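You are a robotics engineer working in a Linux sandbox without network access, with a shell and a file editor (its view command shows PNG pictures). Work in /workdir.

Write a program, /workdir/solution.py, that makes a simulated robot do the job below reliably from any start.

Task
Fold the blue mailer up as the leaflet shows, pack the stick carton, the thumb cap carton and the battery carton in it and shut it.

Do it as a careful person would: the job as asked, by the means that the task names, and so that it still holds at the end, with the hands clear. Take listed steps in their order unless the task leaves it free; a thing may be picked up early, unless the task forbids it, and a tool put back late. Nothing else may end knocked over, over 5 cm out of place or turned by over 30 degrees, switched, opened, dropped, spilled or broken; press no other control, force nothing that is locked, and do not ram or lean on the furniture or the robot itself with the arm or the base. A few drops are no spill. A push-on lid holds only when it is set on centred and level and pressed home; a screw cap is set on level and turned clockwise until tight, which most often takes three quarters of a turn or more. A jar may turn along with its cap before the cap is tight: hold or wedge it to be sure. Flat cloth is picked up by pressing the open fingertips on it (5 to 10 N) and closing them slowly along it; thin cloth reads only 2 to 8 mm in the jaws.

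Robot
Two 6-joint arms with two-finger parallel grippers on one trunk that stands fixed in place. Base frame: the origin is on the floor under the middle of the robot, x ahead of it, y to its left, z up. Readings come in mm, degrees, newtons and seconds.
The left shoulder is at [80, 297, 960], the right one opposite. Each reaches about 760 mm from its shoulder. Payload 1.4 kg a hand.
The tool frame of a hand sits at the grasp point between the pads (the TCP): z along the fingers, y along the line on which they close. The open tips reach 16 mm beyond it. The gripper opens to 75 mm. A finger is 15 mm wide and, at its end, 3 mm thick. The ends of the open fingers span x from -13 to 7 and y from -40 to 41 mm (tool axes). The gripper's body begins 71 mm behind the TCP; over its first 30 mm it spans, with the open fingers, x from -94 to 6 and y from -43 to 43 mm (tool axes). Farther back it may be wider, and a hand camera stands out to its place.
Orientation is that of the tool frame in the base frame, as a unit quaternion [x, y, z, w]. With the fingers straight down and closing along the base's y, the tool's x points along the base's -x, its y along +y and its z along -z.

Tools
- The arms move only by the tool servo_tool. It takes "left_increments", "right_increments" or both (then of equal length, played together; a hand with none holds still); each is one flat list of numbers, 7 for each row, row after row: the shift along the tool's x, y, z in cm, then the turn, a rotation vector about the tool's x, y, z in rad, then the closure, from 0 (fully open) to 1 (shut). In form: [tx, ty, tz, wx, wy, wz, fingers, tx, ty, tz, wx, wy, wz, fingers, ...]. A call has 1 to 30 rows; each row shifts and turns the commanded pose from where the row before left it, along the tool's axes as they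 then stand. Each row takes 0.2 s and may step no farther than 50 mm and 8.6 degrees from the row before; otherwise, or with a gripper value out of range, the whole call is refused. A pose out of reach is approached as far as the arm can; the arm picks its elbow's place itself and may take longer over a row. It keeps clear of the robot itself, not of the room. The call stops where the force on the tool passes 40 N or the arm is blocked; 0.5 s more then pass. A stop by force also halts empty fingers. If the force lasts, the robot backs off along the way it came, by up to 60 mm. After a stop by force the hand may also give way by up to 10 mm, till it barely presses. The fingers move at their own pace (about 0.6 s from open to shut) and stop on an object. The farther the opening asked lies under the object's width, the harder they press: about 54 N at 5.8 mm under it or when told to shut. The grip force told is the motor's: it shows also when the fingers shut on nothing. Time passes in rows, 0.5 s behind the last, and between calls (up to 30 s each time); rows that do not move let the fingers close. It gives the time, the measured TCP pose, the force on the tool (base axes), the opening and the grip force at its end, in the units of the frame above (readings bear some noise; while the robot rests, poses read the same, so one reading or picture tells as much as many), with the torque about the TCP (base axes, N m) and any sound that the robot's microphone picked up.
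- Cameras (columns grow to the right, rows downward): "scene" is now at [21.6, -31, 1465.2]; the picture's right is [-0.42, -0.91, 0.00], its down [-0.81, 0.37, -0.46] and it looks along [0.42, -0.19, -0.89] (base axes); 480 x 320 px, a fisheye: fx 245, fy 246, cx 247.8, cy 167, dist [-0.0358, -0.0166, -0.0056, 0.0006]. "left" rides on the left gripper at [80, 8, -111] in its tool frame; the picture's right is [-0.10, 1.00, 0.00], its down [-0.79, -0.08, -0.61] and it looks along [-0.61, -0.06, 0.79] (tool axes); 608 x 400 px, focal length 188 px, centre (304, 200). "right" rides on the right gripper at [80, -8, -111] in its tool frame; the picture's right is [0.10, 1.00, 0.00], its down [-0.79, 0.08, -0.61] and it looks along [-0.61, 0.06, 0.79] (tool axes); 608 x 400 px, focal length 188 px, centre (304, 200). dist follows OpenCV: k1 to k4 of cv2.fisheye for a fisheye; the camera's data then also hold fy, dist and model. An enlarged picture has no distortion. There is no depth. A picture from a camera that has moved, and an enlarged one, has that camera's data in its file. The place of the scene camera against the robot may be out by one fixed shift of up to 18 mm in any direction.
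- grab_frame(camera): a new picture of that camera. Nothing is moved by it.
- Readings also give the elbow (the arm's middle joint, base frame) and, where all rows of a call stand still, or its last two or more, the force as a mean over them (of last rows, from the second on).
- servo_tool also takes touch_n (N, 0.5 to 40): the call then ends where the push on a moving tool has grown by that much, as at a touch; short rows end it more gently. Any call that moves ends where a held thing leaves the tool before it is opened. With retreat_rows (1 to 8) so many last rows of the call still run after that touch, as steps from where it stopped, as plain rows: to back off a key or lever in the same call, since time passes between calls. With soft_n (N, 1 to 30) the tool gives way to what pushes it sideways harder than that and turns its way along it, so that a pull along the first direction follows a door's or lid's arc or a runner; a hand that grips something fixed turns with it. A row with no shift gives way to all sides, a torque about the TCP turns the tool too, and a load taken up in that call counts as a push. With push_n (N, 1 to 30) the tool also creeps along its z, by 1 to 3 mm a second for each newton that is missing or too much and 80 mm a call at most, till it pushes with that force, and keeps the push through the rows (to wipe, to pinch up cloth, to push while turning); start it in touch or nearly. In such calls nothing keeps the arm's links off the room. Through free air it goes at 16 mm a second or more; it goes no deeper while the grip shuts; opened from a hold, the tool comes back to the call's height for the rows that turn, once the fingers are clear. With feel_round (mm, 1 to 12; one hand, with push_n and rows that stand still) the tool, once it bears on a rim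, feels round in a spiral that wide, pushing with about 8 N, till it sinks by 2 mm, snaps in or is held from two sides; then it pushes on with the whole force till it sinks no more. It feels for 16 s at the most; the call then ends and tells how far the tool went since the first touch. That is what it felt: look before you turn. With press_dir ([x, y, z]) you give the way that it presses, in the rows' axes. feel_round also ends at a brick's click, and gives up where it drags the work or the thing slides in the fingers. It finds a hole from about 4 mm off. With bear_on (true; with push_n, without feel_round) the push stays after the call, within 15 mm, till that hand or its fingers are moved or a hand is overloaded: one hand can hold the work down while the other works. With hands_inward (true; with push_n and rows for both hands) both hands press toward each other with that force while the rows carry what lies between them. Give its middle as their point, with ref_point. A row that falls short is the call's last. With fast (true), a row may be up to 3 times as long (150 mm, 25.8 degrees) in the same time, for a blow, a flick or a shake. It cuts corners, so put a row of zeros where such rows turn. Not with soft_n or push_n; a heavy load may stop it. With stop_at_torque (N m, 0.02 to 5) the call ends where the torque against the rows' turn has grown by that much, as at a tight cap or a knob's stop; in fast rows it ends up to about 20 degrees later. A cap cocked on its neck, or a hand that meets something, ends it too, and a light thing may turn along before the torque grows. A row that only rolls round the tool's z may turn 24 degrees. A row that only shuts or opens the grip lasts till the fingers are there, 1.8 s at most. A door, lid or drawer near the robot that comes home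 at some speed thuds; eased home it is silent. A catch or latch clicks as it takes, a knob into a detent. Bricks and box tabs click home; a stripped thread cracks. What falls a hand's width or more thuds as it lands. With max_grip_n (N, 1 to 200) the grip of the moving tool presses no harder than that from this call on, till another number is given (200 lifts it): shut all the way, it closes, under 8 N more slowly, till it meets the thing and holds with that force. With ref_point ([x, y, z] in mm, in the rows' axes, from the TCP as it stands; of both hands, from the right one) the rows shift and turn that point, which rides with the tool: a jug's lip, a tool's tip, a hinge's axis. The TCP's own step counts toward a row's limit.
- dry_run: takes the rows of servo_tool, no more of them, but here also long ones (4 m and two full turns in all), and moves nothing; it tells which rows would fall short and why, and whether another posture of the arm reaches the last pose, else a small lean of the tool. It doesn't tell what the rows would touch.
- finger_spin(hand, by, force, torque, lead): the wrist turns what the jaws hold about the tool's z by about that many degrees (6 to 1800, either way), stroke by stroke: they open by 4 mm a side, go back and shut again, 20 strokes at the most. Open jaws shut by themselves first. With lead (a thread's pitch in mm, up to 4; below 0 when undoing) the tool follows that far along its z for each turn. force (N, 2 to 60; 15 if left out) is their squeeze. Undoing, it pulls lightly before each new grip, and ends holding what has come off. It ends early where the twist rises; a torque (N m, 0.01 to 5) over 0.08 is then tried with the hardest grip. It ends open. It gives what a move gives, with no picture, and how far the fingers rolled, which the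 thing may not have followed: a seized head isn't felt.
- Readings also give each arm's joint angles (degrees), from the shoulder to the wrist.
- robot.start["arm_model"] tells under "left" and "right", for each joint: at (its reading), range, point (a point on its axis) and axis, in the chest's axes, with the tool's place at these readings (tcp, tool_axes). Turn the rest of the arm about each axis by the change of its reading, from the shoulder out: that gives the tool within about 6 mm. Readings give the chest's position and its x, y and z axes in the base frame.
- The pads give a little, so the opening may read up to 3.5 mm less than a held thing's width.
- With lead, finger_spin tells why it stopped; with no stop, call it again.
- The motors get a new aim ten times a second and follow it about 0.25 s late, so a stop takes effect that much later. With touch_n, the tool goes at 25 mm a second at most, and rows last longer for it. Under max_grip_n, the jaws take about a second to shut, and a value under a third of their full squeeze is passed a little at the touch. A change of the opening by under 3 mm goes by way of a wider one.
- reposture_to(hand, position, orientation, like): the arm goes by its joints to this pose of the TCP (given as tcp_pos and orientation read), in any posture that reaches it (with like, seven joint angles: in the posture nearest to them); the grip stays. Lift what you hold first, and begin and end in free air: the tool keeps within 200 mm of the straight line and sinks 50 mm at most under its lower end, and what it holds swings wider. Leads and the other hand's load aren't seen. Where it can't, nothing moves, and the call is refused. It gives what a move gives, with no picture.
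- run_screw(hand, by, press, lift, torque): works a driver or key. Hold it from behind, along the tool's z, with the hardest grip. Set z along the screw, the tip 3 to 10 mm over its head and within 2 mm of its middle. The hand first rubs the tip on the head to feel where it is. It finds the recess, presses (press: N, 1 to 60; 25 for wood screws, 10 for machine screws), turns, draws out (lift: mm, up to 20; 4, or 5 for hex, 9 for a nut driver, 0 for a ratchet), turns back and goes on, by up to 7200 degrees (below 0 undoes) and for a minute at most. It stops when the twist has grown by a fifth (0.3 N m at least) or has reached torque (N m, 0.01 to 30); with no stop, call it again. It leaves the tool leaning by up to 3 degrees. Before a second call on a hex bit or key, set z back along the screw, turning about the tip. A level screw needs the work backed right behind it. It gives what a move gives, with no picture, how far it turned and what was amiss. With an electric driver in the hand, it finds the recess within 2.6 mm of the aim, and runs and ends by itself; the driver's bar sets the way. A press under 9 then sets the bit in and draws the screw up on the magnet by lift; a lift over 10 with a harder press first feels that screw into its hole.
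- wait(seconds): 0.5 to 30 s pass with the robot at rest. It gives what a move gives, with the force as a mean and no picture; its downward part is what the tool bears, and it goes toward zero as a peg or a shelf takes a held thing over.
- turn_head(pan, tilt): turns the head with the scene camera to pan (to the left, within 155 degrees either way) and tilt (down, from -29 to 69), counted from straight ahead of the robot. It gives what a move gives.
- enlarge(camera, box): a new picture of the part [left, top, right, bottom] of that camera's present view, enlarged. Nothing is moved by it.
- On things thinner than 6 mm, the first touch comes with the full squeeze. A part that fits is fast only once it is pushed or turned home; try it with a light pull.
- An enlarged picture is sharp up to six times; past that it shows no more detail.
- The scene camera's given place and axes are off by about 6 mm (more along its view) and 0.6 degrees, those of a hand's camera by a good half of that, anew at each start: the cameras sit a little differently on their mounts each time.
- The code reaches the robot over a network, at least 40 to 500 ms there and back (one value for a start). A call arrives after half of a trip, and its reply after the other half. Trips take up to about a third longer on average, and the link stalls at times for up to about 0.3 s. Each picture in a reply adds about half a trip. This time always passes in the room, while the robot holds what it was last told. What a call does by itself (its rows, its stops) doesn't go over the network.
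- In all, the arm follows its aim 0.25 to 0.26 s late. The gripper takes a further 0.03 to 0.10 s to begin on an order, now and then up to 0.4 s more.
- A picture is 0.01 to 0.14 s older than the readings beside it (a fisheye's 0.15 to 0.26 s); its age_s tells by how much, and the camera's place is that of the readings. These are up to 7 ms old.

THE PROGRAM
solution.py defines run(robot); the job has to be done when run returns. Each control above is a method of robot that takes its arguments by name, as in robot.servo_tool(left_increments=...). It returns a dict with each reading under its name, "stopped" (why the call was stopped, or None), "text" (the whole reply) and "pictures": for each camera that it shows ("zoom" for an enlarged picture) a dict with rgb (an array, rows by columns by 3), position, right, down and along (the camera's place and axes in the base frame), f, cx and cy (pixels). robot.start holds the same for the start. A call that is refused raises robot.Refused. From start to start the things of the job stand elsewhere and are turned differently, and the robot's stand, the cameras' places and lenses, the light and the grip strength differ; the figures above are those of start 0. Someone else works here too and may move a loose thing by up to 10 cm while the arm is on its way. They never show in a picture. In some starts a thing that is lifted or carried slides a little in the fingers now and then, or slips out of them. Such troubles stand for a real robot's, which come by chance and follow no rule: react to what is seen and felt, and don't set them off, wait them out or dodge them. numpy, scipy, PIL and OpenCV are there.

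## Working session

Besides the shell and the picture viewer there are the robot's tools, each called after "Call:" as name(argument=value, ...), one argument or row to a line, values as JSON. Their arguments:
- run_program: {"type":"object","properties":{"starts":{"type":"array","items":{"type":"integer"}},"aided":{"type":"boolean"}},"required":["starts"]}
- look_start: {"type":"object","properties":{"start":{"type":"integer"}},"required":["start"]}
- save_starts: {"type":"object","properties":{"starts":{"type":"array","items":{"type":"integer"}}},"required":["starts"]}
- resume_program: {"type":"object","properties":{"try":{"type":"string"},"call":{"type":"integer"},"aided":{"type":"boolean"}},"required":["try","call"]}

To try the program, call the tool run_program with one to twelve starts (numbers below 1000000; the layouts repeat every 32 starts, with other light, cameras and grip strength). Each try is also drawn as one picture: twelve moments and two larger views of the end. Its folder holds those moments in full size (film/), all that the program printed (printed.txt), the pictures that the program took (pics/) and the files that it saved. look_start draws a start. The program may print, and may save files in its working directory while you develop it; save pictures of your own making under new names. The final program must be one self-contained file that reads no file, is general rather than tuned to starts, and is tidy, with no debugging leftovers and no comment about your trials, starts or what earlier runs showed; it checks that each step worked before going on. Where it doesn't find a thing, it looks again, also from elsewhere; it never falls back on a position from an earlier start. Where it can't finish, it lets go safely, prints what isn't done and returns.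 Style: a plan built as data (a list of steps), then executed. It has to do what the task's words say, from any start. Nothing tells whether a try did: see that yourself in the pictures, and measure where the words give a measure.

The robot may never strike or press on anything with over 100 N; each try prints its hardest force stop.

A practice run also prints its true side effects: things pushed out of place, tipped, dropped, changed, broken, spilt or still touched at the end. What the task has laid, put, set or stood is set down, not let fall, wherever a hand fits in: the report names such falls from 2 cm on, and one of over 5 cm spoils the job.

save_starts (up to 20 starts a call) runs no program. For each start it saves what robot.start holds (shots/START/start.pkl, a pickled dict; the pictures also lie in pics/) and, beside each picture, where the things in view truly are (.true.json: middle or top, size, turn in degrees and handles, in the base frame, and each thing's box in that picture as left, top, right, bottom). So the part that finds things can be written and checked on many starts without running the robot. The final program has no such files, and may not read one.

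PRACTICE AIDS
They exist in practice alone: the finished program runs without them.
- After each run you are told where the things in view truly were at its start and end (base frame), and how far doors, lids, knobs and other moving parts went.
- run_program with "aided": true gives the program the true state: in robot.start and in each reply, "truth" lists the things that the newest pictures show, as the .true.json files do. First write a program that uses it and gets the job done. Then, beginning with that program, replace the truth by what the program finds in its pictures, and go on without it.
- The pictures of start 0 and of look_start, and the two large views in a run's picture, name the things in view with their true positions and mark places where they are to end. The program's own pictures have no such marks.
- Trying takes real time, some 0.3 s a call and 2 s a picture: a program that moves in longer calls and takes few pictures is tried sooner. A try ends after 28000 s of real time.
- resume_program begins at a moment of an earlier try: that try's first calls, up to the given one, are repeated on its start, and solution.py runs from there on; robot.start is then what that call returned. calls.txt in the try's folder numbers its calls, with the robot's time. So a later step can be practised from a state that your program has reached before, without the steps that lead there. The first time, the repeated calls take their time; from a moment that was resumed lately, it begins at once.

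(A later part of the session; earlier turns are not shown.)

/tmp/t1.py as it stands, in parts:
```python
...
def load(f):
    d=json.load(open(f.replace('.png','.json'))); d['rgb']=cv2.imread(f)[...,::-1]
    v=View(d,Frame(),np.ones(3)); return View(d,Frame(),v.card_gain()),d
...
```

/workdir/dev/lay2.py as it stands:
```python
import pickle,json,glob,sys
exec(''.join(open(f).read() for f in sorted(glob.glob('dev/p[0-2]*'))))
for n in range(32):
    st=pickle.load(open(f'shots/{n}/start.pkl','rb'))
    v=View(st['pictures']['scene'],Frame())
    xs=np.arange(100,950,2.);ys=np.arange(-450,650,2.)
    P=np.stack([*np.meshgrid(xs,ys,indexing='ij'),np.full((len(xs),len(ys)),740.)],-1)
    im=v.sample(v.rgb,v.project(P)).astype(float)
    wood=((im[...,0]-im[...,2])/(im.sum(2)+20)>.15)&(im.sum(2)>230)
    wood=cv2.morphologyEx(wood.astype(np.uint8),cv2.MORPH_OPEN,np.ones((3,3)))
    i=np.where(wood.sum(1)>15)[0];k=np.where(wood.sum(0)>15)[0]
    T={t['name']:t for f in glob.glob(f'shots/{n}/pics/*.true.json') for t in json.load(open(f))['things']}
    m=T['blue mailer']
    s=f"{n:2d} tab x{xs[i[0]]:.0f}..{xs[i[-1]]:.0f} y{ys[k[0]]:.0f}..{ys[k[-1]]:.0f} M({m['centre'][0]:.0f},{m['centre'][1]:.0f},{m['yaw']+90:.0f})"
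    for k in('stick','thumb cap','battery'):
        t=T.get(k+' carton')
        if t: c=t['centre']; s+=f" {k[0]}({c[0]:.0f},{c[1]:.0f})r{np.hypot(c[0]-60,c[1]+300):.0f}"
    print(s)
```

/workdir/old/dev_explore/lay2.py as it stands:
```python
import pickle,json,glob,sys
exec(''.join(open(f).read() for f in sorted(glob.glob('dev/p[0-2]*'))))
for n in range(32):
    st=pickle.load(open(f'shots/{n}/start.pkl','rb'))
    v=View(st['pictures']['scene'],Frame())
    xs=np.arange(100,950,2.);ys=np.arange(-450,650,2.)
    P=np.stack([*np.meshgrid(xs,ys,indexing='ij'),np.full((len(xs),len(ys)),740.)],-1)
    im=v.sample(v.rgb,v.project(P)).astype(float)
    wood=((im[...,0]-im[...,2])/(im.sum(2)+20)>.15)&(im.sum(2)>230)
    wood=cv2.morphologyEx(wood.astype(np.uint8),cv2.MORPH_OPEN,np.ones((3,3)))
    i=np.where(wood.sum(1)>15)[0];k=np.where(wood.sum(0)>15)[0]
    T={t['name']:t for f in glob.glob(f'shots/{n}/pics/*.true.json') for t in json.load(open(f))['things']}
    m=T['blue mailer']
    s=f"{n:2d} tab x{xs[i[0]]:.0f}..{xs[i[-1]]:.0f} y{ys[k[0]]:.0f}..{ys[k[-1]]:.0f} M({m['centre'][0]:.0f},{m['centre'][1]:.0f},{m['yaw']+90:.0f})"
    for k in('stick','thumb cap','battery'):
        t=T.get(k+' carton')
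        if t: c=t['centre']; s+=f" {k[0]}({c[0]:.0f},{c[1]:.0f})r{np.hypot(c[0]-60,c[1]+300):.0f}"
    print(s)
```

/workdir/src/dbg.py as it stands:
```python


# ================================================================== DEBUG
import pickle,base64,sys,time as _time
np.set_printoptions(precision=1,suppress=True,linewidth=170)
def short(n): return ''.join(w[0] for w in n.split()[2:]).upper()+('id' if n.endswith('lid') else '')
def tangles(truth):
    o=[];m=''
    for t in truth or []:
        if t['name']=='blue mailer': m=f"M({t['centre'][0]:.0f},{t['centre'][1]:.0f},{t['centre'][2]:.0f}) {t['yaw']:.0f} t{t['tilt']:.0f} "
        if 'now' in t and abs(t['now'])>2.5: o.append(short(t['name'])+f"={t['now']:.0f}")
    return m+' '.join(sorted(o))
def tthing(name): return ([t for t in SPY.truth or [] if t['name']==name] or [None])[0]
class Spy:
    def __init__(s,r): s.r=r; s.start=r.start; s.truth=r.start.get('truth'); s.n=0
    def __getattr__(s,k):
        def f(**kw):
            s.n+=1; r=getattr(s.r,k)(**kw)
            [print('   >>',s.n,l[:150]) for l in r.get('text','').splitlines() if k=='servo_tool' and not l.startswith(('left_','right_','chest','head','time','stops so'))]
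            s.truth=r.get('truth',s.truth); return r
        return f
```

```bash
cd /workdir; cat dev/x15.py; echo ------; cat dev/x23.py; echo -----; cat dev/x27.py; echo ----; cat mk.sh; echo ----; cat dev/fake.py; echo; echo ----; cat dev/dbg.py; ls dev
```

```text
def HB(j): return lambda F=(0,0,0),dz=0: j.aim((58,106,3+dz),turn(Y*33)@tool_axes(-Z,X),14,F,(7,0,16))
TILT=-4
def catch(j):
    b=j.body; P=PF(j)
    press(j,'right',HB(j),20); stat(j,'hold','right')
    j.move(left=b.swing('left',P(24,h=10).shifted(Z*60))+[P(24,h=10),P(24).slowly()]+[P(25,F=(0,2,0)),P(28,F=(0,4,0))]+[P(a,F=(0,4,0)) for a in range(30,91,4)]); stat(j,'up','left')
    j.move(left=[P(90,g,F=(0,3,0)) for g in (40,30,20,10,0,0,0)]); tstat(j,'pinch','left'); assert b.arms['left'].opening>1 or FAKE
def bforce(phi,k=1,N=0):
    n=vec(0,sin(phi),cos(phi)); u=vec(0,-cos(phi),sin(phi))
    Fn=0.5+0.28*(elastic(phi)+np.radians(np.interp(phi,(0,50,90,150),(-42,8,25,45))))/0.103+np.interp(phi,(130,155),(0,4))
    return n*Fn*k-u*N
def HW(j): return lambda F=(0,0,0),dz=0: j.aim((58,116,3+dz),turn(X*1.5)@turn(Y*30)@tool_axes(-Z,X),75,F,(7,37.5,16))
def tilt1(j):
    b=j.body; P=PF(j); H=HW(j)
    j.move(left=[P(90,0,p,bforce(p)) for p in range(5,101,5)]); tstat(j,'100','left')
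    j.move(left=[P(90,0,p,bforce(p)) for p in range(105,121,5)]); shot(j,(0,60,60),190); tstat(j,'120','left')
    j.move(left=[P(90,0,120,bforce(120,1,8))]*2); tstat(j,'N','left')
    j.move(right=[H(),H(),H(dz=8),H(dz=8).shifted(j.box.R@vec(50,45,20)),H(dz=8).shifted(j.box.R@vec(180,55,120))]); tstat(j,'free','left')
    j.move(right=[H(dz=8).shifted(j.box.R@vec(290,-60,170))]); shot(j,(0,30,60),190)
def PT(j,phi,t,F=(0,0,0),g=0):
    R0=turn(Y*-28)@tool_axes(-Z,-X); sg=np.sign(R0[1,1])
    top=vec(-40,51.5-103*cos(phi),1.5+103*sin(phi))+turn(X*t)@vec(0,-1.5,70)
    return j.aim(top,turn(X*t)@R0,g,F,(0,-sg*1.5,-6))
def tilt2(j):
    b=j.body
    j.move(left=[PT(j,p,-3,bforce(p,1,7)) for p in range(125,146,5)]); shot(j,(0,70,60),190); tstat(j,'phi 145','left')
    b.robot.wait(seconds=30); tstat(j,'waited','left')
    T=lambda p:np.interp(p,(0,20,60,100,140),(10,28,42,40,0))
    for lo,hi in((140,100),(95,70),(65,40)):
        j.move(left=[PT(j,p,T(p),(0,0,-np.interp(p,(40,70,100,140),(4,3,2,6)))) for p in range(lo,hi-1,-5)]); shot(j,(0,70,60),190); tstat(j,f'back {hi}','left')
    j.move(left=[PT(j,p,T(p),(0,0,-4)) for p in range(35,-1,-5)]+[PT(j,0,0,(0,0,-6))]); shot(j); tstat(j,'down','left')
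    j.box=true_blank(SPY.truth); place(j,level_frame(392,65,740,-92)); j.move(left=[PT(j,0,0,(0,0,-12))])
def place(j,goal):
    P=PF(j); start=j.box; w=[P(90,0).shifted(Z*8)]
    j.box=goal; w+=[P(90,0).shifted(Z*8).slowly(12),P(90,0,0,(0,0,-3)).slowly()]
    j.move(left=w); stat(j,'placed','left')
    if not FAKE: j.box=true_blank(SPY.truth)
def run(robot):
    j=begin(robot,Job); b=j.body
    def done(n): j.box=level_frame(*true_blank(SPY.truth).p,heading(true_blank(SPY.truth).R[:,0])); mark(j,n); j.at_step=n
    if j.at_step=='dragged':
        park(j,'left'); catch(j); unpress(j,'right',HB(j)); place(j,level_frame(350,80,740,-90)); mark(j,'placed'); j.at_step='placed'
    if j.at_step=='placed':
        press(j,'right',HW(j),22); stat(j,'hold','right',(7,37.5,16)); tilt1(j); mark(j,'t95'); j.at_step='t95'
    if j.at_step=='t95':
        tilt2(j); done('bw'); b.robot.wait(seconds=20); shot(j); stat(j,'later')
        P=PF(j); press(j,'right',HS(j,1),12); j.move(left=[P(90,50)]*2+[P(a) for a in (80,70,60,50,40)]+[P(40,h=8),P(40,h=8).shifted(Z*100)]); shot(j); stat(j,'released')
        b.robot.wait(seconds=10); shot(j); stat(j,'later')
------
def run(robot):
    j=begin(robot,Job); b=j.body
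    def done(n): j.box=true_blank(SPY.truth); mark(j,n); j.at_step=n
    def see(): j.box=true_blank(SPY.truth)
    if j.at_step=='bw':
        overfold(j); done('over')
    if j.at_step=='over':
        j.move(left=[G(j,1),G(j,1,dz=8)]); j.box=level_frame(392,20,740,-90); j.move(left=[G(j,1,dz=8).slowly(12),G(j,1,0,3).slowly()]); see(); j.move(left=[G(j,1,0,12)]); see()
        ear(j,1,1,153,wall=68); see(); ear(j,1,-1,145,wall=90); done('right')
    if j.at_step=='right':
        grasp(j,-1); ungrasp(j,1); shot(j); done('handed')
    if j.at_step=='handed':
        ear(j,-1,1,153,wall=66); see(); ear(j,-1,-1,145,wall=90); done('left')
    if j.at_step=='left':
        w=KNOWN.get('BW',65)
        j.move(left=b.swing('left',E(j,1,w,36,back=70))+[E(j,1,w,36,back=40),E(j,1,w,36).slowly(10)]+[E(j,1,w,g) for g in (25,12,0,0,0)]); tstat(j,'ear','left')
        j.move(left=[E(j,1,a,0,(a-w)/4) for a in np.linspace(w,90,6)]+[E(j,1,90,0,15)]); tstat(j,'up','left'); ungrasp(j,-1); shot(j); done('earheld'); need('FW',78)
    if j.at_step=='earheld':
        roll(j,1,lambda **k:E(j,1,90,**k)); done('prelock1')
    if j.at_step=='prelock1':
        lock(j,1); done('rolled'); need('RWT',80)
    if j.at_step=='rolled':
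        j.move(right=b.swing('right',W(j,1,40,dz=70))+[W(j,1,40,dz=40),W(j,1,40).slowly(10)]+[W(j,1,g) for g in(25,15,0,0,0)]+[W(j,1,0,14)],grip=200); tstat(j,'grasp','right')
        j.move(left=[E(j,1,90),E(j,1,90)]+[E(j,1,90,25)]*3+[E(j,1,90,25,back=90)]); shot(j); done('side')
    if j.at_step=='side':
        roll(j,-1,lambda **k:W(j,1,**k)); done('prelock2')
    if j.at_step=='prelock2':
        lock(j,-1); done('rolled2')
    if j.at_step=='rolled2':
        need('LWT',78)
        j.move(right=[W(j,1),W(j,1)]+[W(j,1,25)]*3+[W(j,1,25,dz=70).shifted(j.box.R@Y*-30),W(j,1,25,dz=110).shifted(j.box.R@vec(90,-40,0))],left=[b.arms['left'].aim.shifted(j.box.R@vec(-80,-30,40))]); shot(j); done('box')
    if j.at_step=='box':
        wings(j); j.at_step='pulled'
    if j.at_step=='pulled':
        letgo(j); done('wings')
    if j.at_step=='wings':
        need('Lid',15); tuck(j); done('shut')
-----
def run(robot):
    j=begin(robot,Job); b=j.body
    def done(n): j.box=true_blank(SPY.truth); mark(j,n); j.at_step=n
    def see(): j.box=true_blank(SPY.truth)
    if j.at_step=='box':
        grasp2(j,1); shot(j); see()
        tuck_fold(j,1); done('tucked'); need('TF',50)
    if j.at_step=='tucked':
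        wing(j,1); done('wing1'); need('RLW',70)
    if j.at_step=='wing1':
        grasp2(j,-1); ungrasp2(j,1); shot(j); see()
        wing(j,-1); done('wing2'); need('LLW',70)
    if j.at_step=='wing2':
        land(j,'left',HT(j,-1),20); ungrasp2(j,-1); shot(j); done('held')
    if j.at_step=='held':
        shut(j,1); done('shut')
----
#!/bin/bash
# mk.sh experiment.py [run_dir state_name]
cd /workdir; cat dev/p[0-9]* dev/dbg.py dev/xlib.py $1 > solution.py
if [ -n "$2" ]; then python3 - "$2" "$3" <<'P'
import sys,base64,pickle,glob
d=sorted(glob.glob(f'runs/{sys.argv[1]}*'))[-1]
b=open(f'{d}/st_{sys.argv[2]}.pkl','rb').read()
open('solution.py','a').write(f"\nSTATE={base64.b64encode(b)!r}\n"); print('resume',d,'call',pickle.loads(b)['n'])
P
fi
python3 -m py_compile solution.py
----
"""offline run of solution.py against a kinematic stub: prints out-of-reach rows and row counts"""
import sys,pickle,numpy as np,os
from scipy.spatial.transform import Rotation
src=open('/workdir/solution.py').read(); G={'__name__':'sol'}; exec(src,G)
Frame,turn=G['Frame'],G['turn']
class Fake:
    def __init__(s):
        s.start=pickle.load(open('/workdir/shots/11/start.pkl','rb')); s.n=0; s.job=None; s.w={'left':75,'right':75}
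    def reply(s):
        r=dict(s.start); b=s.job.body; r['text']=''; r['stopped']=None
        for h,a in b.arms.items():
            t=G['chain'](h,a.joints)[0]
            r[h+'_tcp_pos']=t.p; r[h+'_orientation']=Rotation.from_matrix(t.R).as_quat(); r[h+'_grip_width']=a.aim.opening; r[h+'_wrist_force']=[0,0,0]
        B=s.job.box; r['truth']=[dict(name='blue mailer',centre=list(B.p),yaw=G['heading'](B.R[:,0]),tilt=0)]
        r['pictures']=dict(r['pictures'],zoom=r['pictures']['scene'])
        return r
    def servo_tool(s,**k):
        s.n+=1
        if '-v' in sys.argv: print('   [call',s.n,{a:len(v)//7 for a,v in k.items() if 'incr' in a},']')
        return s.reply()
    def __getattr__(s,k): return lambda **kw: s.reply()
F=Fake()
ob=G['begin']
def begin(robot,make):
    j=ob(robot,make); F.job=j
    if 'BOX' in os.environ: x,y,w=eval(os.environ['BOX']); j.box=G['level_frame'](x,y,740,w-90)
    if 'AT' in os.environ: j.at_step=os.environ['AT']
    pass; G['SPY'].truth=F.reply()['truth']; return j
G['begin']=begin
LOW={}
def mark(j,n): print('##',n,{k:round(v) for k,v in LOW.items()}); LOW.clear()
G['mark']=mark
orows=G['Arm'].rows_to; cnt={'left':0,'right':0}
def rows_to(a,aim):
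    r=orows(a,aim); m=G['solve_joints'](a.hand,a.command)[1]; c=G['chest_clearance'](a.command); cnt[a.hand]+=len(r)
    for k,v in((a.hand[0]+'m',m),(a.hand[0]+'c',c)): LOW[k]=min(LOW.get(k,99),v)
    if min(m,c)<3: print(f'   !! {a.hand} margin {m:.0f} chest {c:.0f} at',F.job.box.inverse()(aim.tool.p),'q',G['solve_joints'](a.hand,a.command)[0].round())
    if '-r' in sys.argv: print('      row',cnt[a.hand],a.hand,F.job.box.inverse()(aim.tool(aim.touch)),aim.opening,aim.force)
    return r
G['Arm'].rows_to=rows_to
def balls(a):
    t,P,A=G['chain'](a.hand,a.joints); w=a.aim.opening/2
    L=[((0,s*w,z),r) for s in(1,-1) for z,r in((12,5),(-10,10))]+[((x,s*(w+12),z),r) for s in(1,-1) for x,z,r in((-5,-35,14),(-35,-35,14),(-8,-58,16),(-45,-58,16),(-80,-60,14))]
    L+=[((x,y,-88),20) for x in(-12,-45,-76) for y in(-25,25)]+[((-44,0,z),34) for z in(-120,-150,-180)]+[((88,0,-124),24),((45,0,-135),10)]
    C=[t(p) for p,r in L]+[P[4],P[3],(P[3]+P[4])/2]+[P[2]+(P[3]-P[2])*k for k in(0,.2,.4,.6,.8)]; R=[r for p,r in L]+[45,45,40]+[45]*5
    C+=[P[4]+A[4]*G['HANDS'][a.hand]*k for k in(35,70)]; R+=[34,34]
    return np.array(C),np.array(R)
omove=G['Body'].move
def move(b,step=30,grip=None,**ways):
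    import copy
    paths={h:b.arms[h].path(w,step) for h,w in ways.items()}; worst=(1e9,)
    for i in range(max(map(len,paths.values()))):
        S=[]
        for h,a in b.arms.items():
            c=copy.copy(a)
            if h in paths: c.aim=paths[h][min(i,len(paths[h])-1)]; c.joints=G['solve_joints'](h,c.aim.tool)[0]
            S.append(balls(c))
        D=np.linalg.norm(S[0][0][:,None]-S[1][0],axis=2)-S[0][1][:,None]-S[1][1]
        worst=min(worst,(D.min(),i,np.unravel_index(D.argmin(),D.shape)))
    if worst[0]<25: print(f'   !! arms {worst[0]:.0f} mm at row {worst[1]} balls',[int(v) for v in worst[2]])
    return omove(b,step,grip,**ways)
G['Body'].move=move
G['FAKE']=True; os.chdir('/tmp'); G['run'](F)

----
import pickle,base64
np.set_printoptions(precision=1,suppress=True,linewidth=170)
def true_blank(truth):
    t=[t for t in truth if t['name']=='blue mailer'][0]
    return level_frame(*t['centre'][:2],740,t['yaw'])
def short(n): return ''.join(w[0] for w in n.split()[2:]).upper()+('id' if n.endswith('lid') else '')
def angles(truth,all=False):
    o=[];m=''
    for t in truth or []:
        if t['name']=='blue mailer': m=f"M({t['centre'][0]:.0f},{t['centre'][1]:.0f},{t['centre'][2]:.0f}) {t['yaw']:.0f} t{t['tilt']:.0f} "
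        if 'now' in t and (all or abs(t['now'])>.5): o.append(short(t['name'])+f"={t['now']:.0f}")
    return m+' '.join(sorted(o))
def pack(o):
    if isinstance(o,dict): return {k:pack(v) for k,v in o.items()}
    if isinstance(o,(list,tuple)): return type(o)(pack(v) for v in o)
    if type(o).__name__ in globals() and hasattr(o,'__dict__'): return {'@':type(o).__name__,**{k:pack(v) for k,v in vars(o).items() if k not in('robot','reply')}}
    return o
def unpack(o):
    if isinstance(o,dict):
        d={k:unpack(v) for k,v in o.items() if k!='@'}
        if '@' in o: x=object.__new__(globals()[o['@']]); x.__dict__.update({'touch':TIP,'step':None} if o['@']=='Aim' else {}); x.__dict__.update(d); return x
        return d
    if isinstance(o,(list,tuple)): return type(o)(unpack(v) for v in o)
    return o
class Spy:
    def __init__(s,r): s.r=r; s.start=r.start; s.truth=r.start.get('truth'); s.n=0
    def __getattr__(s,k):
        def f(**kw):
            s.n+=1; r=getattr(s.r,k)(**kw); [print('   >>',l) for l in r.get('text','').splitlines() if k=='servo_tool' and not l.startswith(('left','right','chest','head','time'))]; s.truth=r.get('truth',s.truth); KNOWN.update({short(t['name']):t['now'] for t in s.truth or [] if 'now' in t}); return r
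        return f
STATE=None; KNOWN={}
def begin(robot,make):
    global SPY
    SPY=Spy(robot)
    if STATE is None: return make(SPY)
    d=pickle.loads(base64.b64decode(STATE)); j=unpack(d['job']); SPY.n=d['n']
    b=getattr(j,'body',j); b.robot=SPY; b.reply=robot.start; j.at_step=d['name']
    return j
def mark(j,name):
    pickle.dump(dict(job=pack(j),n=SPY.n,name=name),open(f'st_{name}.pkl','wb')); print(f'## {name} call {SPY.n}',angles(SPY.truth))
def stat(j,tag,h=None,off=TIP):
    s=''
    if h:
        a=j.body.arms[h]; I=j.box.inverse()
        s=f"tip{I(a.tool(off))} aim{I(a.aim.tool(off))} F{I.R@a.force} w{a.opening:.0f}"
    print(tag,s,angles(SPY.truth))
def shot(j,p=(0,0,40),r=190): j.body.close_up(j.box(p),r)
FAKE=False
def need(n,lo):
    v=[KNOWN.get(n,999)]
    assert FAKE or (v and v[0]>lo),(n,v)
an1.py
an2.py
an3.py
an4.py
an5.py
an6.py
base.py
dbg.py
e1.py
e2.py
e3.py
e4.py
e5.py
e6.py
fake.py
lay.py
lay2.py
off.py
p0_geom.py
p1_arm.py
p2_vision.py
p3_calib.py
p4_job.py
scan.py
st.py
vis0.py
x1.py
x10.py
x11.py
x12.py
x13.py
x14.py
x15.py
x16.py
x17.py
x18.py
x19.py
x2.py
x20.py
x21.py
x22.py
x23.py
x24.py
x26.py
x27.py
x3.py
x4.py
x5.py
x6.py
x7.py
x8.py
x9.py
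xlib.py
```

```bash
cd /workdir; ls runs | tail -20; ls runs/032_*; grep -n "def run" -A32 runs/032_*/solution.py 2>/dev/null | cut -c1-330 | head -70; cat runs/032_*/printed.txt | head -40; python3 dev/lay2.py
```

```text
069_start11
070_start11
071_start11
072_start11
073_start11
074_start11
075_start11
076_start11
077_start32
077_start33
077_start34
077_start35
077_start42
077_start49
077_start50
077_start51
077_start52
077_start53
077_start60
077_start63
calls.txt
film
film.png
pics
printed.txt
solution.py
st_bw.pkl
st_lifted.pkl
651:def run(robot):
652-    j=begin(robot,Job); b=j.body
653-    if j.at_step=='cal':
654-        lift(j,'left',(-30,-51.5),90,71,(50,50))
655-        lift(j,'left',(85,81),180,47,(55,55)); shot(j); j.box=true_blank(SPY.truth); mark(j,'lifted')
656-    RH=turn(Z*-40)@turn(X*35)@tool_axes(-Z,-Y)
657-    H=lambda F=(0,0,0),dz=0: j.aim((-10,-28,3+dz),RH,50,F,(7,0,16))
658-    j.move(left=b.swing('left',H(dz=80))+[H(dz=12),H((0,0,-2)).slowly(),H((0,0,-22))]); stat(j,'hold','left')
659-    def Q(a,F=0,x=None,h=0):
660-        u=vec(0,cos(a),sin(a)); n=vec(0,sin(a),-cos(a))
661-        x=np.interp(a,(0,20,45,70),(97,90,80,66)) if x is None else x
662-        p=vec(x,51.5,1.5)+np.interp(a,(30,80),(42,50))*u+(np.interp(a,(0,15,60,90,150),(-3.5,3,7,8.5,5))+h)*n
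663-        R=turn(Z*np.interp(a,(30,70),(0,2)))@turn(Y*np.interp(a,(0,90,135),(60,60,30)))@tool_axes(-Z,-Y)
664-        return j.aim(p,R,0,-F*n)
665-    j.move(right=b.swing('right',Q(0,x=150).shifted(Z*60))+[Q(0,x=150,h=-8),Q(0,x=140).slowly(),Q(0).slowly(6)]); shot(j,(70,70,20),120); stat(j,'under','right')
666-    last=0
667-    for top in (30,60,90,120,155):
668-        A=list(range(last,top+1,5)); last=top
669-        F=[(0.25*elastic(a)+0.03*cos(a)*(a>0))/np.interp(a,(30,80),(.042,.05))+np.interp(a,(100,155),(0,6)) for a in A]
670-        j.move(right=[Q(a,f) for a,f in zip(A,F)],left=[H((0,0.5*f*sin(a),-22)) for a,f in zip(A,F)]); shot(j,(20,30,50),160); stat(j,f'to {top}','right')
671-    A=list(range(150,80,-10))
672-    j.move(right=[Q(a,(a-90)/10) for a in A]+[Q(85,h=15),Q(85,h=15,x=170)],left=[H((0,0,-15))]); shot(j); stat(j,'free','right')
673-    j.move(left=[H(),H(dz=100)]); park(j,'left'); park(j,'right'); shot(j); mark(j,'bw')
674-
675-STATE=b'gASV8QkAAAAAAAB9lCiMA2pvYpR9lCiMAUCUjANKb2KUjARib2R5lH2UKGgDjARCb2R5lIwEYXJtc5R9lCiMBGxlZnSUfZQoaAOMA0FybZSMBGhhbmSUaAqMBmVycm9yc5SMFm51bXB5Ll9jb3JlLm11bHRpYXJyYXmUjAxfcmVjb25zdHJ1Y3SUk5SMBW51bXB5lIwHbmRhcnJheZSTlEsAhZRDAWKUh5RSlChLAUsShZRoEowFZHR5cGWUk5SMAmY4lImIh5RSlChLA4wBPJROTk5K/////0r/////SwB0lGKJQ5A5T3Xux9fUPy
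   choose (9.0, 1, -30) 8.3
down tcp[-34.9 -93.5  18. ] d[-3.  -3.7 -0.6] rot[-0.8  0.8  0.5] F[-2.8 -2.3 16.6] w74.5 M(407,59,741) -83 t0 
shut tcp[-35.9 -89.7  18.1] d[-4.  -2.5 -0.6] rot[-0.5  1.   0.6] F[-2.7 -4.4 10.5] w66.9 M(407,59,742) -83 t0 
stroke tcp[-35.3 -59.8  40.7] d[-3.4 -0.1  0.9] rot[ 0.1  0.6 -0.2] F[-1.4 -1.8 10.5] w66.9 M(407,59,741) -83 t0 FW=53
shut tcp[-32.5 -86.9  20.5] d[-0.5 -3.2  0.1] rot[-0.5  0.1 -0.2] F[-0.7 -2.5 10.2] w64.6 M(406,58,742) -82 t0 FW=20
stroke tcp[-31.8 -58.4  39.2] d[0.1 0.6 0.3] rot[ 0.5 -0.5 -0.9] F[-0.5 -3.7 11.6] w64.2 M(406,58,741) -82 t0 FW=70
   choose (9.0, 1, -30) 10.0
down tcp[109.2  74.5  18.1] d[-1.4 -4.6 -0.4] rot[-1.2  0.1 -0.1] F[-1.3 -0.5  9.2] w52.8 M(406,58,741) -82 t0 FW=32
shut tcp[114.2  76.1  18.5] d[ 5.1 -3.  -0.3] rot[-0.4 -0.8 -0.4] F[ 0.7 -0.7  4. ] w31.5 M(406,60,742) -82 t0 FW=32
stroke tcp[80.  72.7 13. ] d[ -1.7  -6.4 -15.5] rot[-0.4  1.1 -0. ] F[1.9 1.4 6.3] w0.0 M(405,61,742) -82 t0 FW=31
shut tcp[107.9  74.9  19.3] d[ 1.6 -4.2 -1.1] rot[-0.5 -0.3 -0.5] F[-2.3 -1.9  4.8] w10.3 M(407,56,742) -83 t0 FW=31
stroke tcp[78.5 72.7 12.8] d[ -2.3  -6.4 -14.3] rot[-0.2  1.2 -0.3] F[ 2.9 -0.2  8.1] w0.0 M(406,57,742) -83 t0 FW=31
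## lifted call 52 M(407,57,742) -82 t0 FW=31
hold tip[-12.1 -34.5  -0.5] aim[ -6.3 -23.6   7. ] F[-3.2 -3.2 28.1] w50 M(407,56,741) -82 t0 FW=31
under tip[99.8 94.4  7.4] aim[97.  93.5  5. ] F[ 1.3  4.6 -0.3] w0 M(408,56,741) -82 t0 FW=31
to 30 tip[81.7 85.9 24.6] aim[86.  90.  18.7] F[ 0.4  5.5 -2.4] w0 M(408,56,741) -82 t0 FW=31
to 60 tip[66.4 71.  41. ] aim[71.6 81.  38.5] F[ 0.3  5.  -2.1] w0 M(408,56,741) -82 t0 FW=31
to 90 tip[61.  44.1 46.4] aim[66.  60.  51.5] F[ 1.5  6.7 -2.5] w0 M(408,56,741) -82 t0 FW=31
to 120 tip[68.5 -3.5 26.3] aim[66.  32.3 48.2] F[-0.5  1.7 -0.8] w0 M(408,56,741) -82 t0 FW=31
to 155 tip[ 79.4 -28.1   4.5] aim[66.   8.3 27.2] F[0.2 4.1 6.7] w0 M(408,56,741) -82 t0 FW=31
free tip[170.2  78.6  49.7] aim[170.   79.   49.3] F[-2. -7.  1.] w0 M(408,56,741) -82 t0 FW=31
## bw call 72 M(409,56,742) -82 t0 
 0 tab x274..870 y-248..566 M(409,176,-29) s(423,-62)r434 t(695,-47)r684 b(540,-68)r533
 1 tab x232..718 y-164..604 M(354,169,1) s(537,-88)r522 t(358,-127)r345 b(449,-27)r475
 2 tab x322..930 y-278..454 M(444,132,18) s(403,-184)r362 t(689,-179)r641 b(508,-178)r464
 3 tab x230..742 y-238..560 M(429,134,5) s(584,-113)r556 t(436,-159)r402 b(299,-177)r269
 4 tab x336..934 y-192..618 M(454,231,14) s(505,-78)r497 t(641,-45)r634 b(654,36)r682
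 5 tab x276..852 y-232..582 M(400,146,8) s(622,-54)r613 t(446,-167)r408 b(380,-129)r363
 6 tab x246..746 y-230..592 M(380,134,-1) s(285,-150)r270 t(395,-153)r366 b(471,-156)r435
 7 tab x282..846 y-198..602 M(468,223,-5) s(353,-16)r408 t(478,-85)r470 b(350,-105)r349
 8 tab x232..804 y-180..636 M(392,200,15) s(519,-66)r515 t(406,-134)r384 b(323,-88)r338
 9 tab x324..926 y-192..622 M(460,208,12) s(478,-94)r466 t(622,16)r645 b(579,-106)r554
10 tab x280..810 y-112..648 M(397,264,26) s(379,35)r463 t(607,49)r649 b(585,-53)r580
11 tab x282..948 y-336..564 M(407,59,7) s(381,-243)r326 t(583,-174)r538 b(354,-139)r335
12 tab x282..794 y-230..574 M(430,195,-23) s(386,-99)r383 t(559,-161)r518 b(500,-63)r500
13 tab x274..884 y-180..642 M(452,245,-25) s(478,10)r520 t(450,-126)r427 b(645,-27)r646
14 tab x278..894 y-240..546 M(451,189,-33) s(427,-62)r437 t(353,-97)r356 b(432,-161)r397
15 tab x280..876 y-236..450 M(458,152,-15) s(353,-136)r336 t(496,-109)r476 b(601,-137)r565
16 tab x344..948 y-294..506 M(449,59,28) s(658,-178)r610 t(534,-217)r481 b(453,-211)r403
17 tab x330..924 y-132..648 M(455,277,7) s(624,29)r653 t(682,-84)r658 b(593,-79)r577
18 tab x372..948 y-118..648 M(490,212,14) s(467,-56)r475 t(732,42)r754 b(740,-56)r722
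19 tab x238..948 y-352..586 M(413,85,175) s(335,-257)r278 t(460,-231)r406 b(562,-211)r510
20 tab x246..752 y-166..564 M(371,124,13) s(353,-146)r331 t(280,-86)r307 b(537,-58)r535
21 tab x184..778 y-198..608 M(283,149,2) s(270,-143)r262 t(556,-120)r528 b(453,-123)r431
22 tab x204..928 y-268..648 M(283,29,13) s(381,-243)r326 t(538,-124)r509 b(522,-219)r469
23 tab x342..948 y-284..506 M(428,58,-4) s(598,-206)r546 t(719,-97)r690 b(499,-183)r454
24 tab x320..922 y-286..356 M(421,73,4) s(550,-221)r496 t(675,-197)r624 b(584,-152)r544
25 tab x306..924 y-230..596 M(384,150,4) s(513,-55)r515 t(320,-68)r348 b(527,-133)r496
26 tab x246..822 y-226..592 M(402,146,30) s(298,-127)r294 t(564,-124)r534 b(399,-92)r398
27 tab x284..756 y-124..648 M(427,248,-19) s(460,25)r515 t(567,18)r598 b(610,-68)r597
28 tab x216..948 y-332..606 M(379,-10,-27) s(379,-297)r319 t(402,-218)r352 b(288,-263)r231
29 tab x196..796 y-264..564 M(348,96,12) s(420,-203)r373 t(547,-184)r501 b(276,-207)r235
30 tab x294..892 y-140..648 M(437,244,-9) s(326,-33)r377 t(558,-14)r574 b(427,-78)r429
31 tab x180..758 y-182..644 M(361,218,-28) s(321,-131)r311 t(407,-24)r443 b(492,-64)r492
```

View /workdir/start0/pics/000_scene.png

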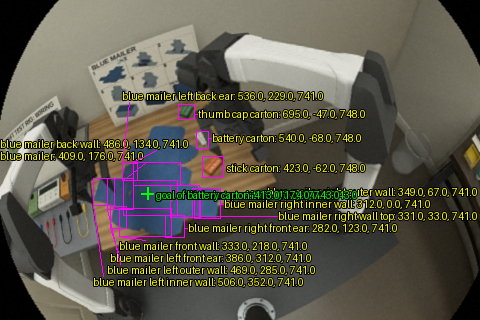

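```bash
cd /workdir; grep -n "^def lift" -A16 runs/032_start11/solution.py | cut -c1-300; grep -n "def aim" -A10 runs/032_start11/solution.py; ls runs/077_start63 runs/077_start63/pics; cat runs/077_start63/calls.txt | head -30
```

```text
633:def lift(j,hand,hinge,az,L,strokes=(55,),N=11,P=7,gap=4,swings=range(-30,31,10),sides=(1,-1)):
634-    b=j.body; mv=lambda w,**k:j.move(**{hand:w},**k); d=lean(az,90); ax=np.cross(Z,d); arm=b.arms[hand]; G=min(75,L+gap+2)
635-    def A(a,side,swing,g=G,N=0,dz=0,w=G,off=0):
636-        R=turn(ax*a)@tool_axes(-Z,side*ax)@turn(Y*swing)
637-        inner=vec(-7*np.sign(swing)*min(1,abs(swing)/10),np.sign(R[:,1]@(turn(ax*a)@d))*w/2,16)
638-        return j.aim(vec(hinge,3+dz)+d*off,R,g,(0,0,-N),inner)
639-    side,swing=best(j,hand,lambda s,w:[A(a,s,w) for a in (0,max(strokes))],[(abs(s)*.3,sd,s) for sd in sides for s in swings],10)
640-    S=lambda a,*r,**k:A(a,side,swing,*r,**k)
641-    o=G-L-gap; a0=-np.degrees(3.5/G)
642-    mv(b.swing(hand,S(0,dz=70,off=o))+[S(0,dz=12,off=o),S(a0,N=2,off=o).slowly(),S(a0,N=6,off=o)]); tstat(j,'down',hand)
643-    for i,stroke in enumerate(strokes):
644-        w=L-1 if i==0 else L*cos(25); a0=a0*(i==0)
645-        mv([S(a0,0,7,w=w)]*7,grip=P); tstat(j,'shut',hand); w=max(arm.opening,w-8)
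646-        mv([S(a0,0,N,w=w)]+[S(a,0,N,w=w) for a in range(0,stroke+1,5)]); tstat(j,'stroke',hand)
647-        mv([S(stroke,G,6)]*2+[S(a,G,6) for a in range(stroke,-1,-5)]+[S(0,G,6)])
648-    mv([S(0,G,0),S(0,G,0,dz=70)],grip=200)
649-def park(j,hand): j.move(**{hand:j.body.swing(hand,park_aim(hand))},step=45)
509:    def aim(self, point, R, opening=0, force=(0, 0, 0), touch=TIP):
510-        """The waypoint that puts the tool's point touch at a point of the mailer."""
511-        return Aim(self.box @ Frame(point, R) @ Frame(-vec(touch)), opening, self.box.R @ vec(force), touch)
512-
513-    def move(self, step=30, **ways):
514-        return self.body.move(step=step, **ways)
515-
516-
517-def lower_pad(R, opening=OPENING):
518-    """The tip of the pad that hangs lower, in the tool's axes."""
519-    return vec(0, -np.sign(R[2, 1]) * opening / 2, 16)
runs/077_start63:
calls.txt
film
film.png
pics
printed.txt
solution.py
wide.pkl

runs/077_start63/pics:
000_left.json
000_left.png
000_right.json
000_right.png
000_scene.json
000_scene.png
003_scene.json
003_scene.png
004_scene.json
004_scene.png
005_zoom.json
005_zoom.png
006_scene.json
006_scene.png
007_scene.json
007_scene.png
008_scene.json
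008_scene.png
009_zoom.json
009_zoom.png
010_scene.json
010_scene.png
011_zoom.json
011_zoom.png
012_scene.json
012_scene.png
1 3.1 s servo_tool
2 4.6 s turn_head
3 4.8 s grab_frame
4 5.1 s grab_frame
5 5.6 s enlarge
6 5.9 s grab_frame
7 6.2 s grab_frame
8 6.4 s grab_frame
9 6.7 s enlarge
10 7.0 s grab_frame
11 7.3 s enlarge
12 7.7 s grab_frame
```

```bash
cd /workdir; cat last.sh zs.sh mont.py; ls shots | head -40; python3 - <<'E'
import json,glob
d=json.load(open(sorted(glob.glob('shots/0/pics/*scene*.true.json'))[0]))
for t in (d if isinstance(d,list) else d.get('things',d)): 
    if 'mailer ' not in t['name'] or 'lid' in t['name']: print(t)
E
```

```text
#!/bin/bash
ls -d /workdir/runs/* | tail -${1:-1} | head -1
#!/bin/bash
cd /workdir; python3 mont.py m.png ${1:-4} ${2:-0.9} $(ls $(./last.sh)/pics/*zoom*.png | tail -${3:-12})
import sys,cv2,numpy as np
def mont(files,out,cols,scale=1.0):
    ims=[cv2.imread(f) if isinstance(f,str) else f for f in files]
    ims=[cv2.resize(i,None,fx=scale,fy=scale,interpolation=cv2.INTER_AREA if scale<1 else cv2.INTER_CUBIC) for i in ims]
    h=max(i.shape[0] for i in ims);w=max(i.shape[1] for i in ims)
    rows=(len(ims)+cols-1)//cols
    M=np.zeros((rows*h,cols*w,3),np.uint8)
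    for k,i in enumerate(ims):
        M[k//cols*h:k//cols*h+i.shape[0],k%cols*w:k%cols*w+i.shape[1]]=i
    cv2.imwrite(out,M)
if __name__=='__main__':
    mont(sys.argv[4:],sys.argv[1],int(sys.argv[2]),float(sys.argv[3]))
0
1
10
11
12
13
14
15
16
17
18
19
2
20
21
22
23
24
25
26
27
28
29
3
30
31
4
5
6
7
8
9
{'name': 'blue mailer', 'centre': [409.0, 176.0, 741.0], 'size': [176.0, 103.0, 3.0], 'yaw': -119.0, 'tilt': 0, 'foot_top_z': [740.0, 743.0], 'box': [123, 180, 177, 215]}
{'name': 'stick carton', 'centre': [423.0, -62.0, 748.0], 'size': [62.0, 36.0, 17.0], 'yaw': 119.0, 'tilt': 0, 'foot_top_z': [740.0, 757.0], 'box': [202, 156, 223, 177]}
{'name': 'thumb cap carton', 'centre': [695.0, -47.0, 748.0], 'size': [52.0, 40.0, 16.0], 'yaw': 136.0, 'tilt': 0, 'foot_top_z': [740.0, 756.0], 'box': [178, 104, 194, 119]}
{'name': 'battery carton', 'centre': [540.0, -68.0, 748.0], 'size': [56.0, 36.0, 16.0], 'yaw': -167.0, 'tilt': 0, 'foot_top_z': [740.0, 756.0], 'box': [196, 131, 208, 148]}
```

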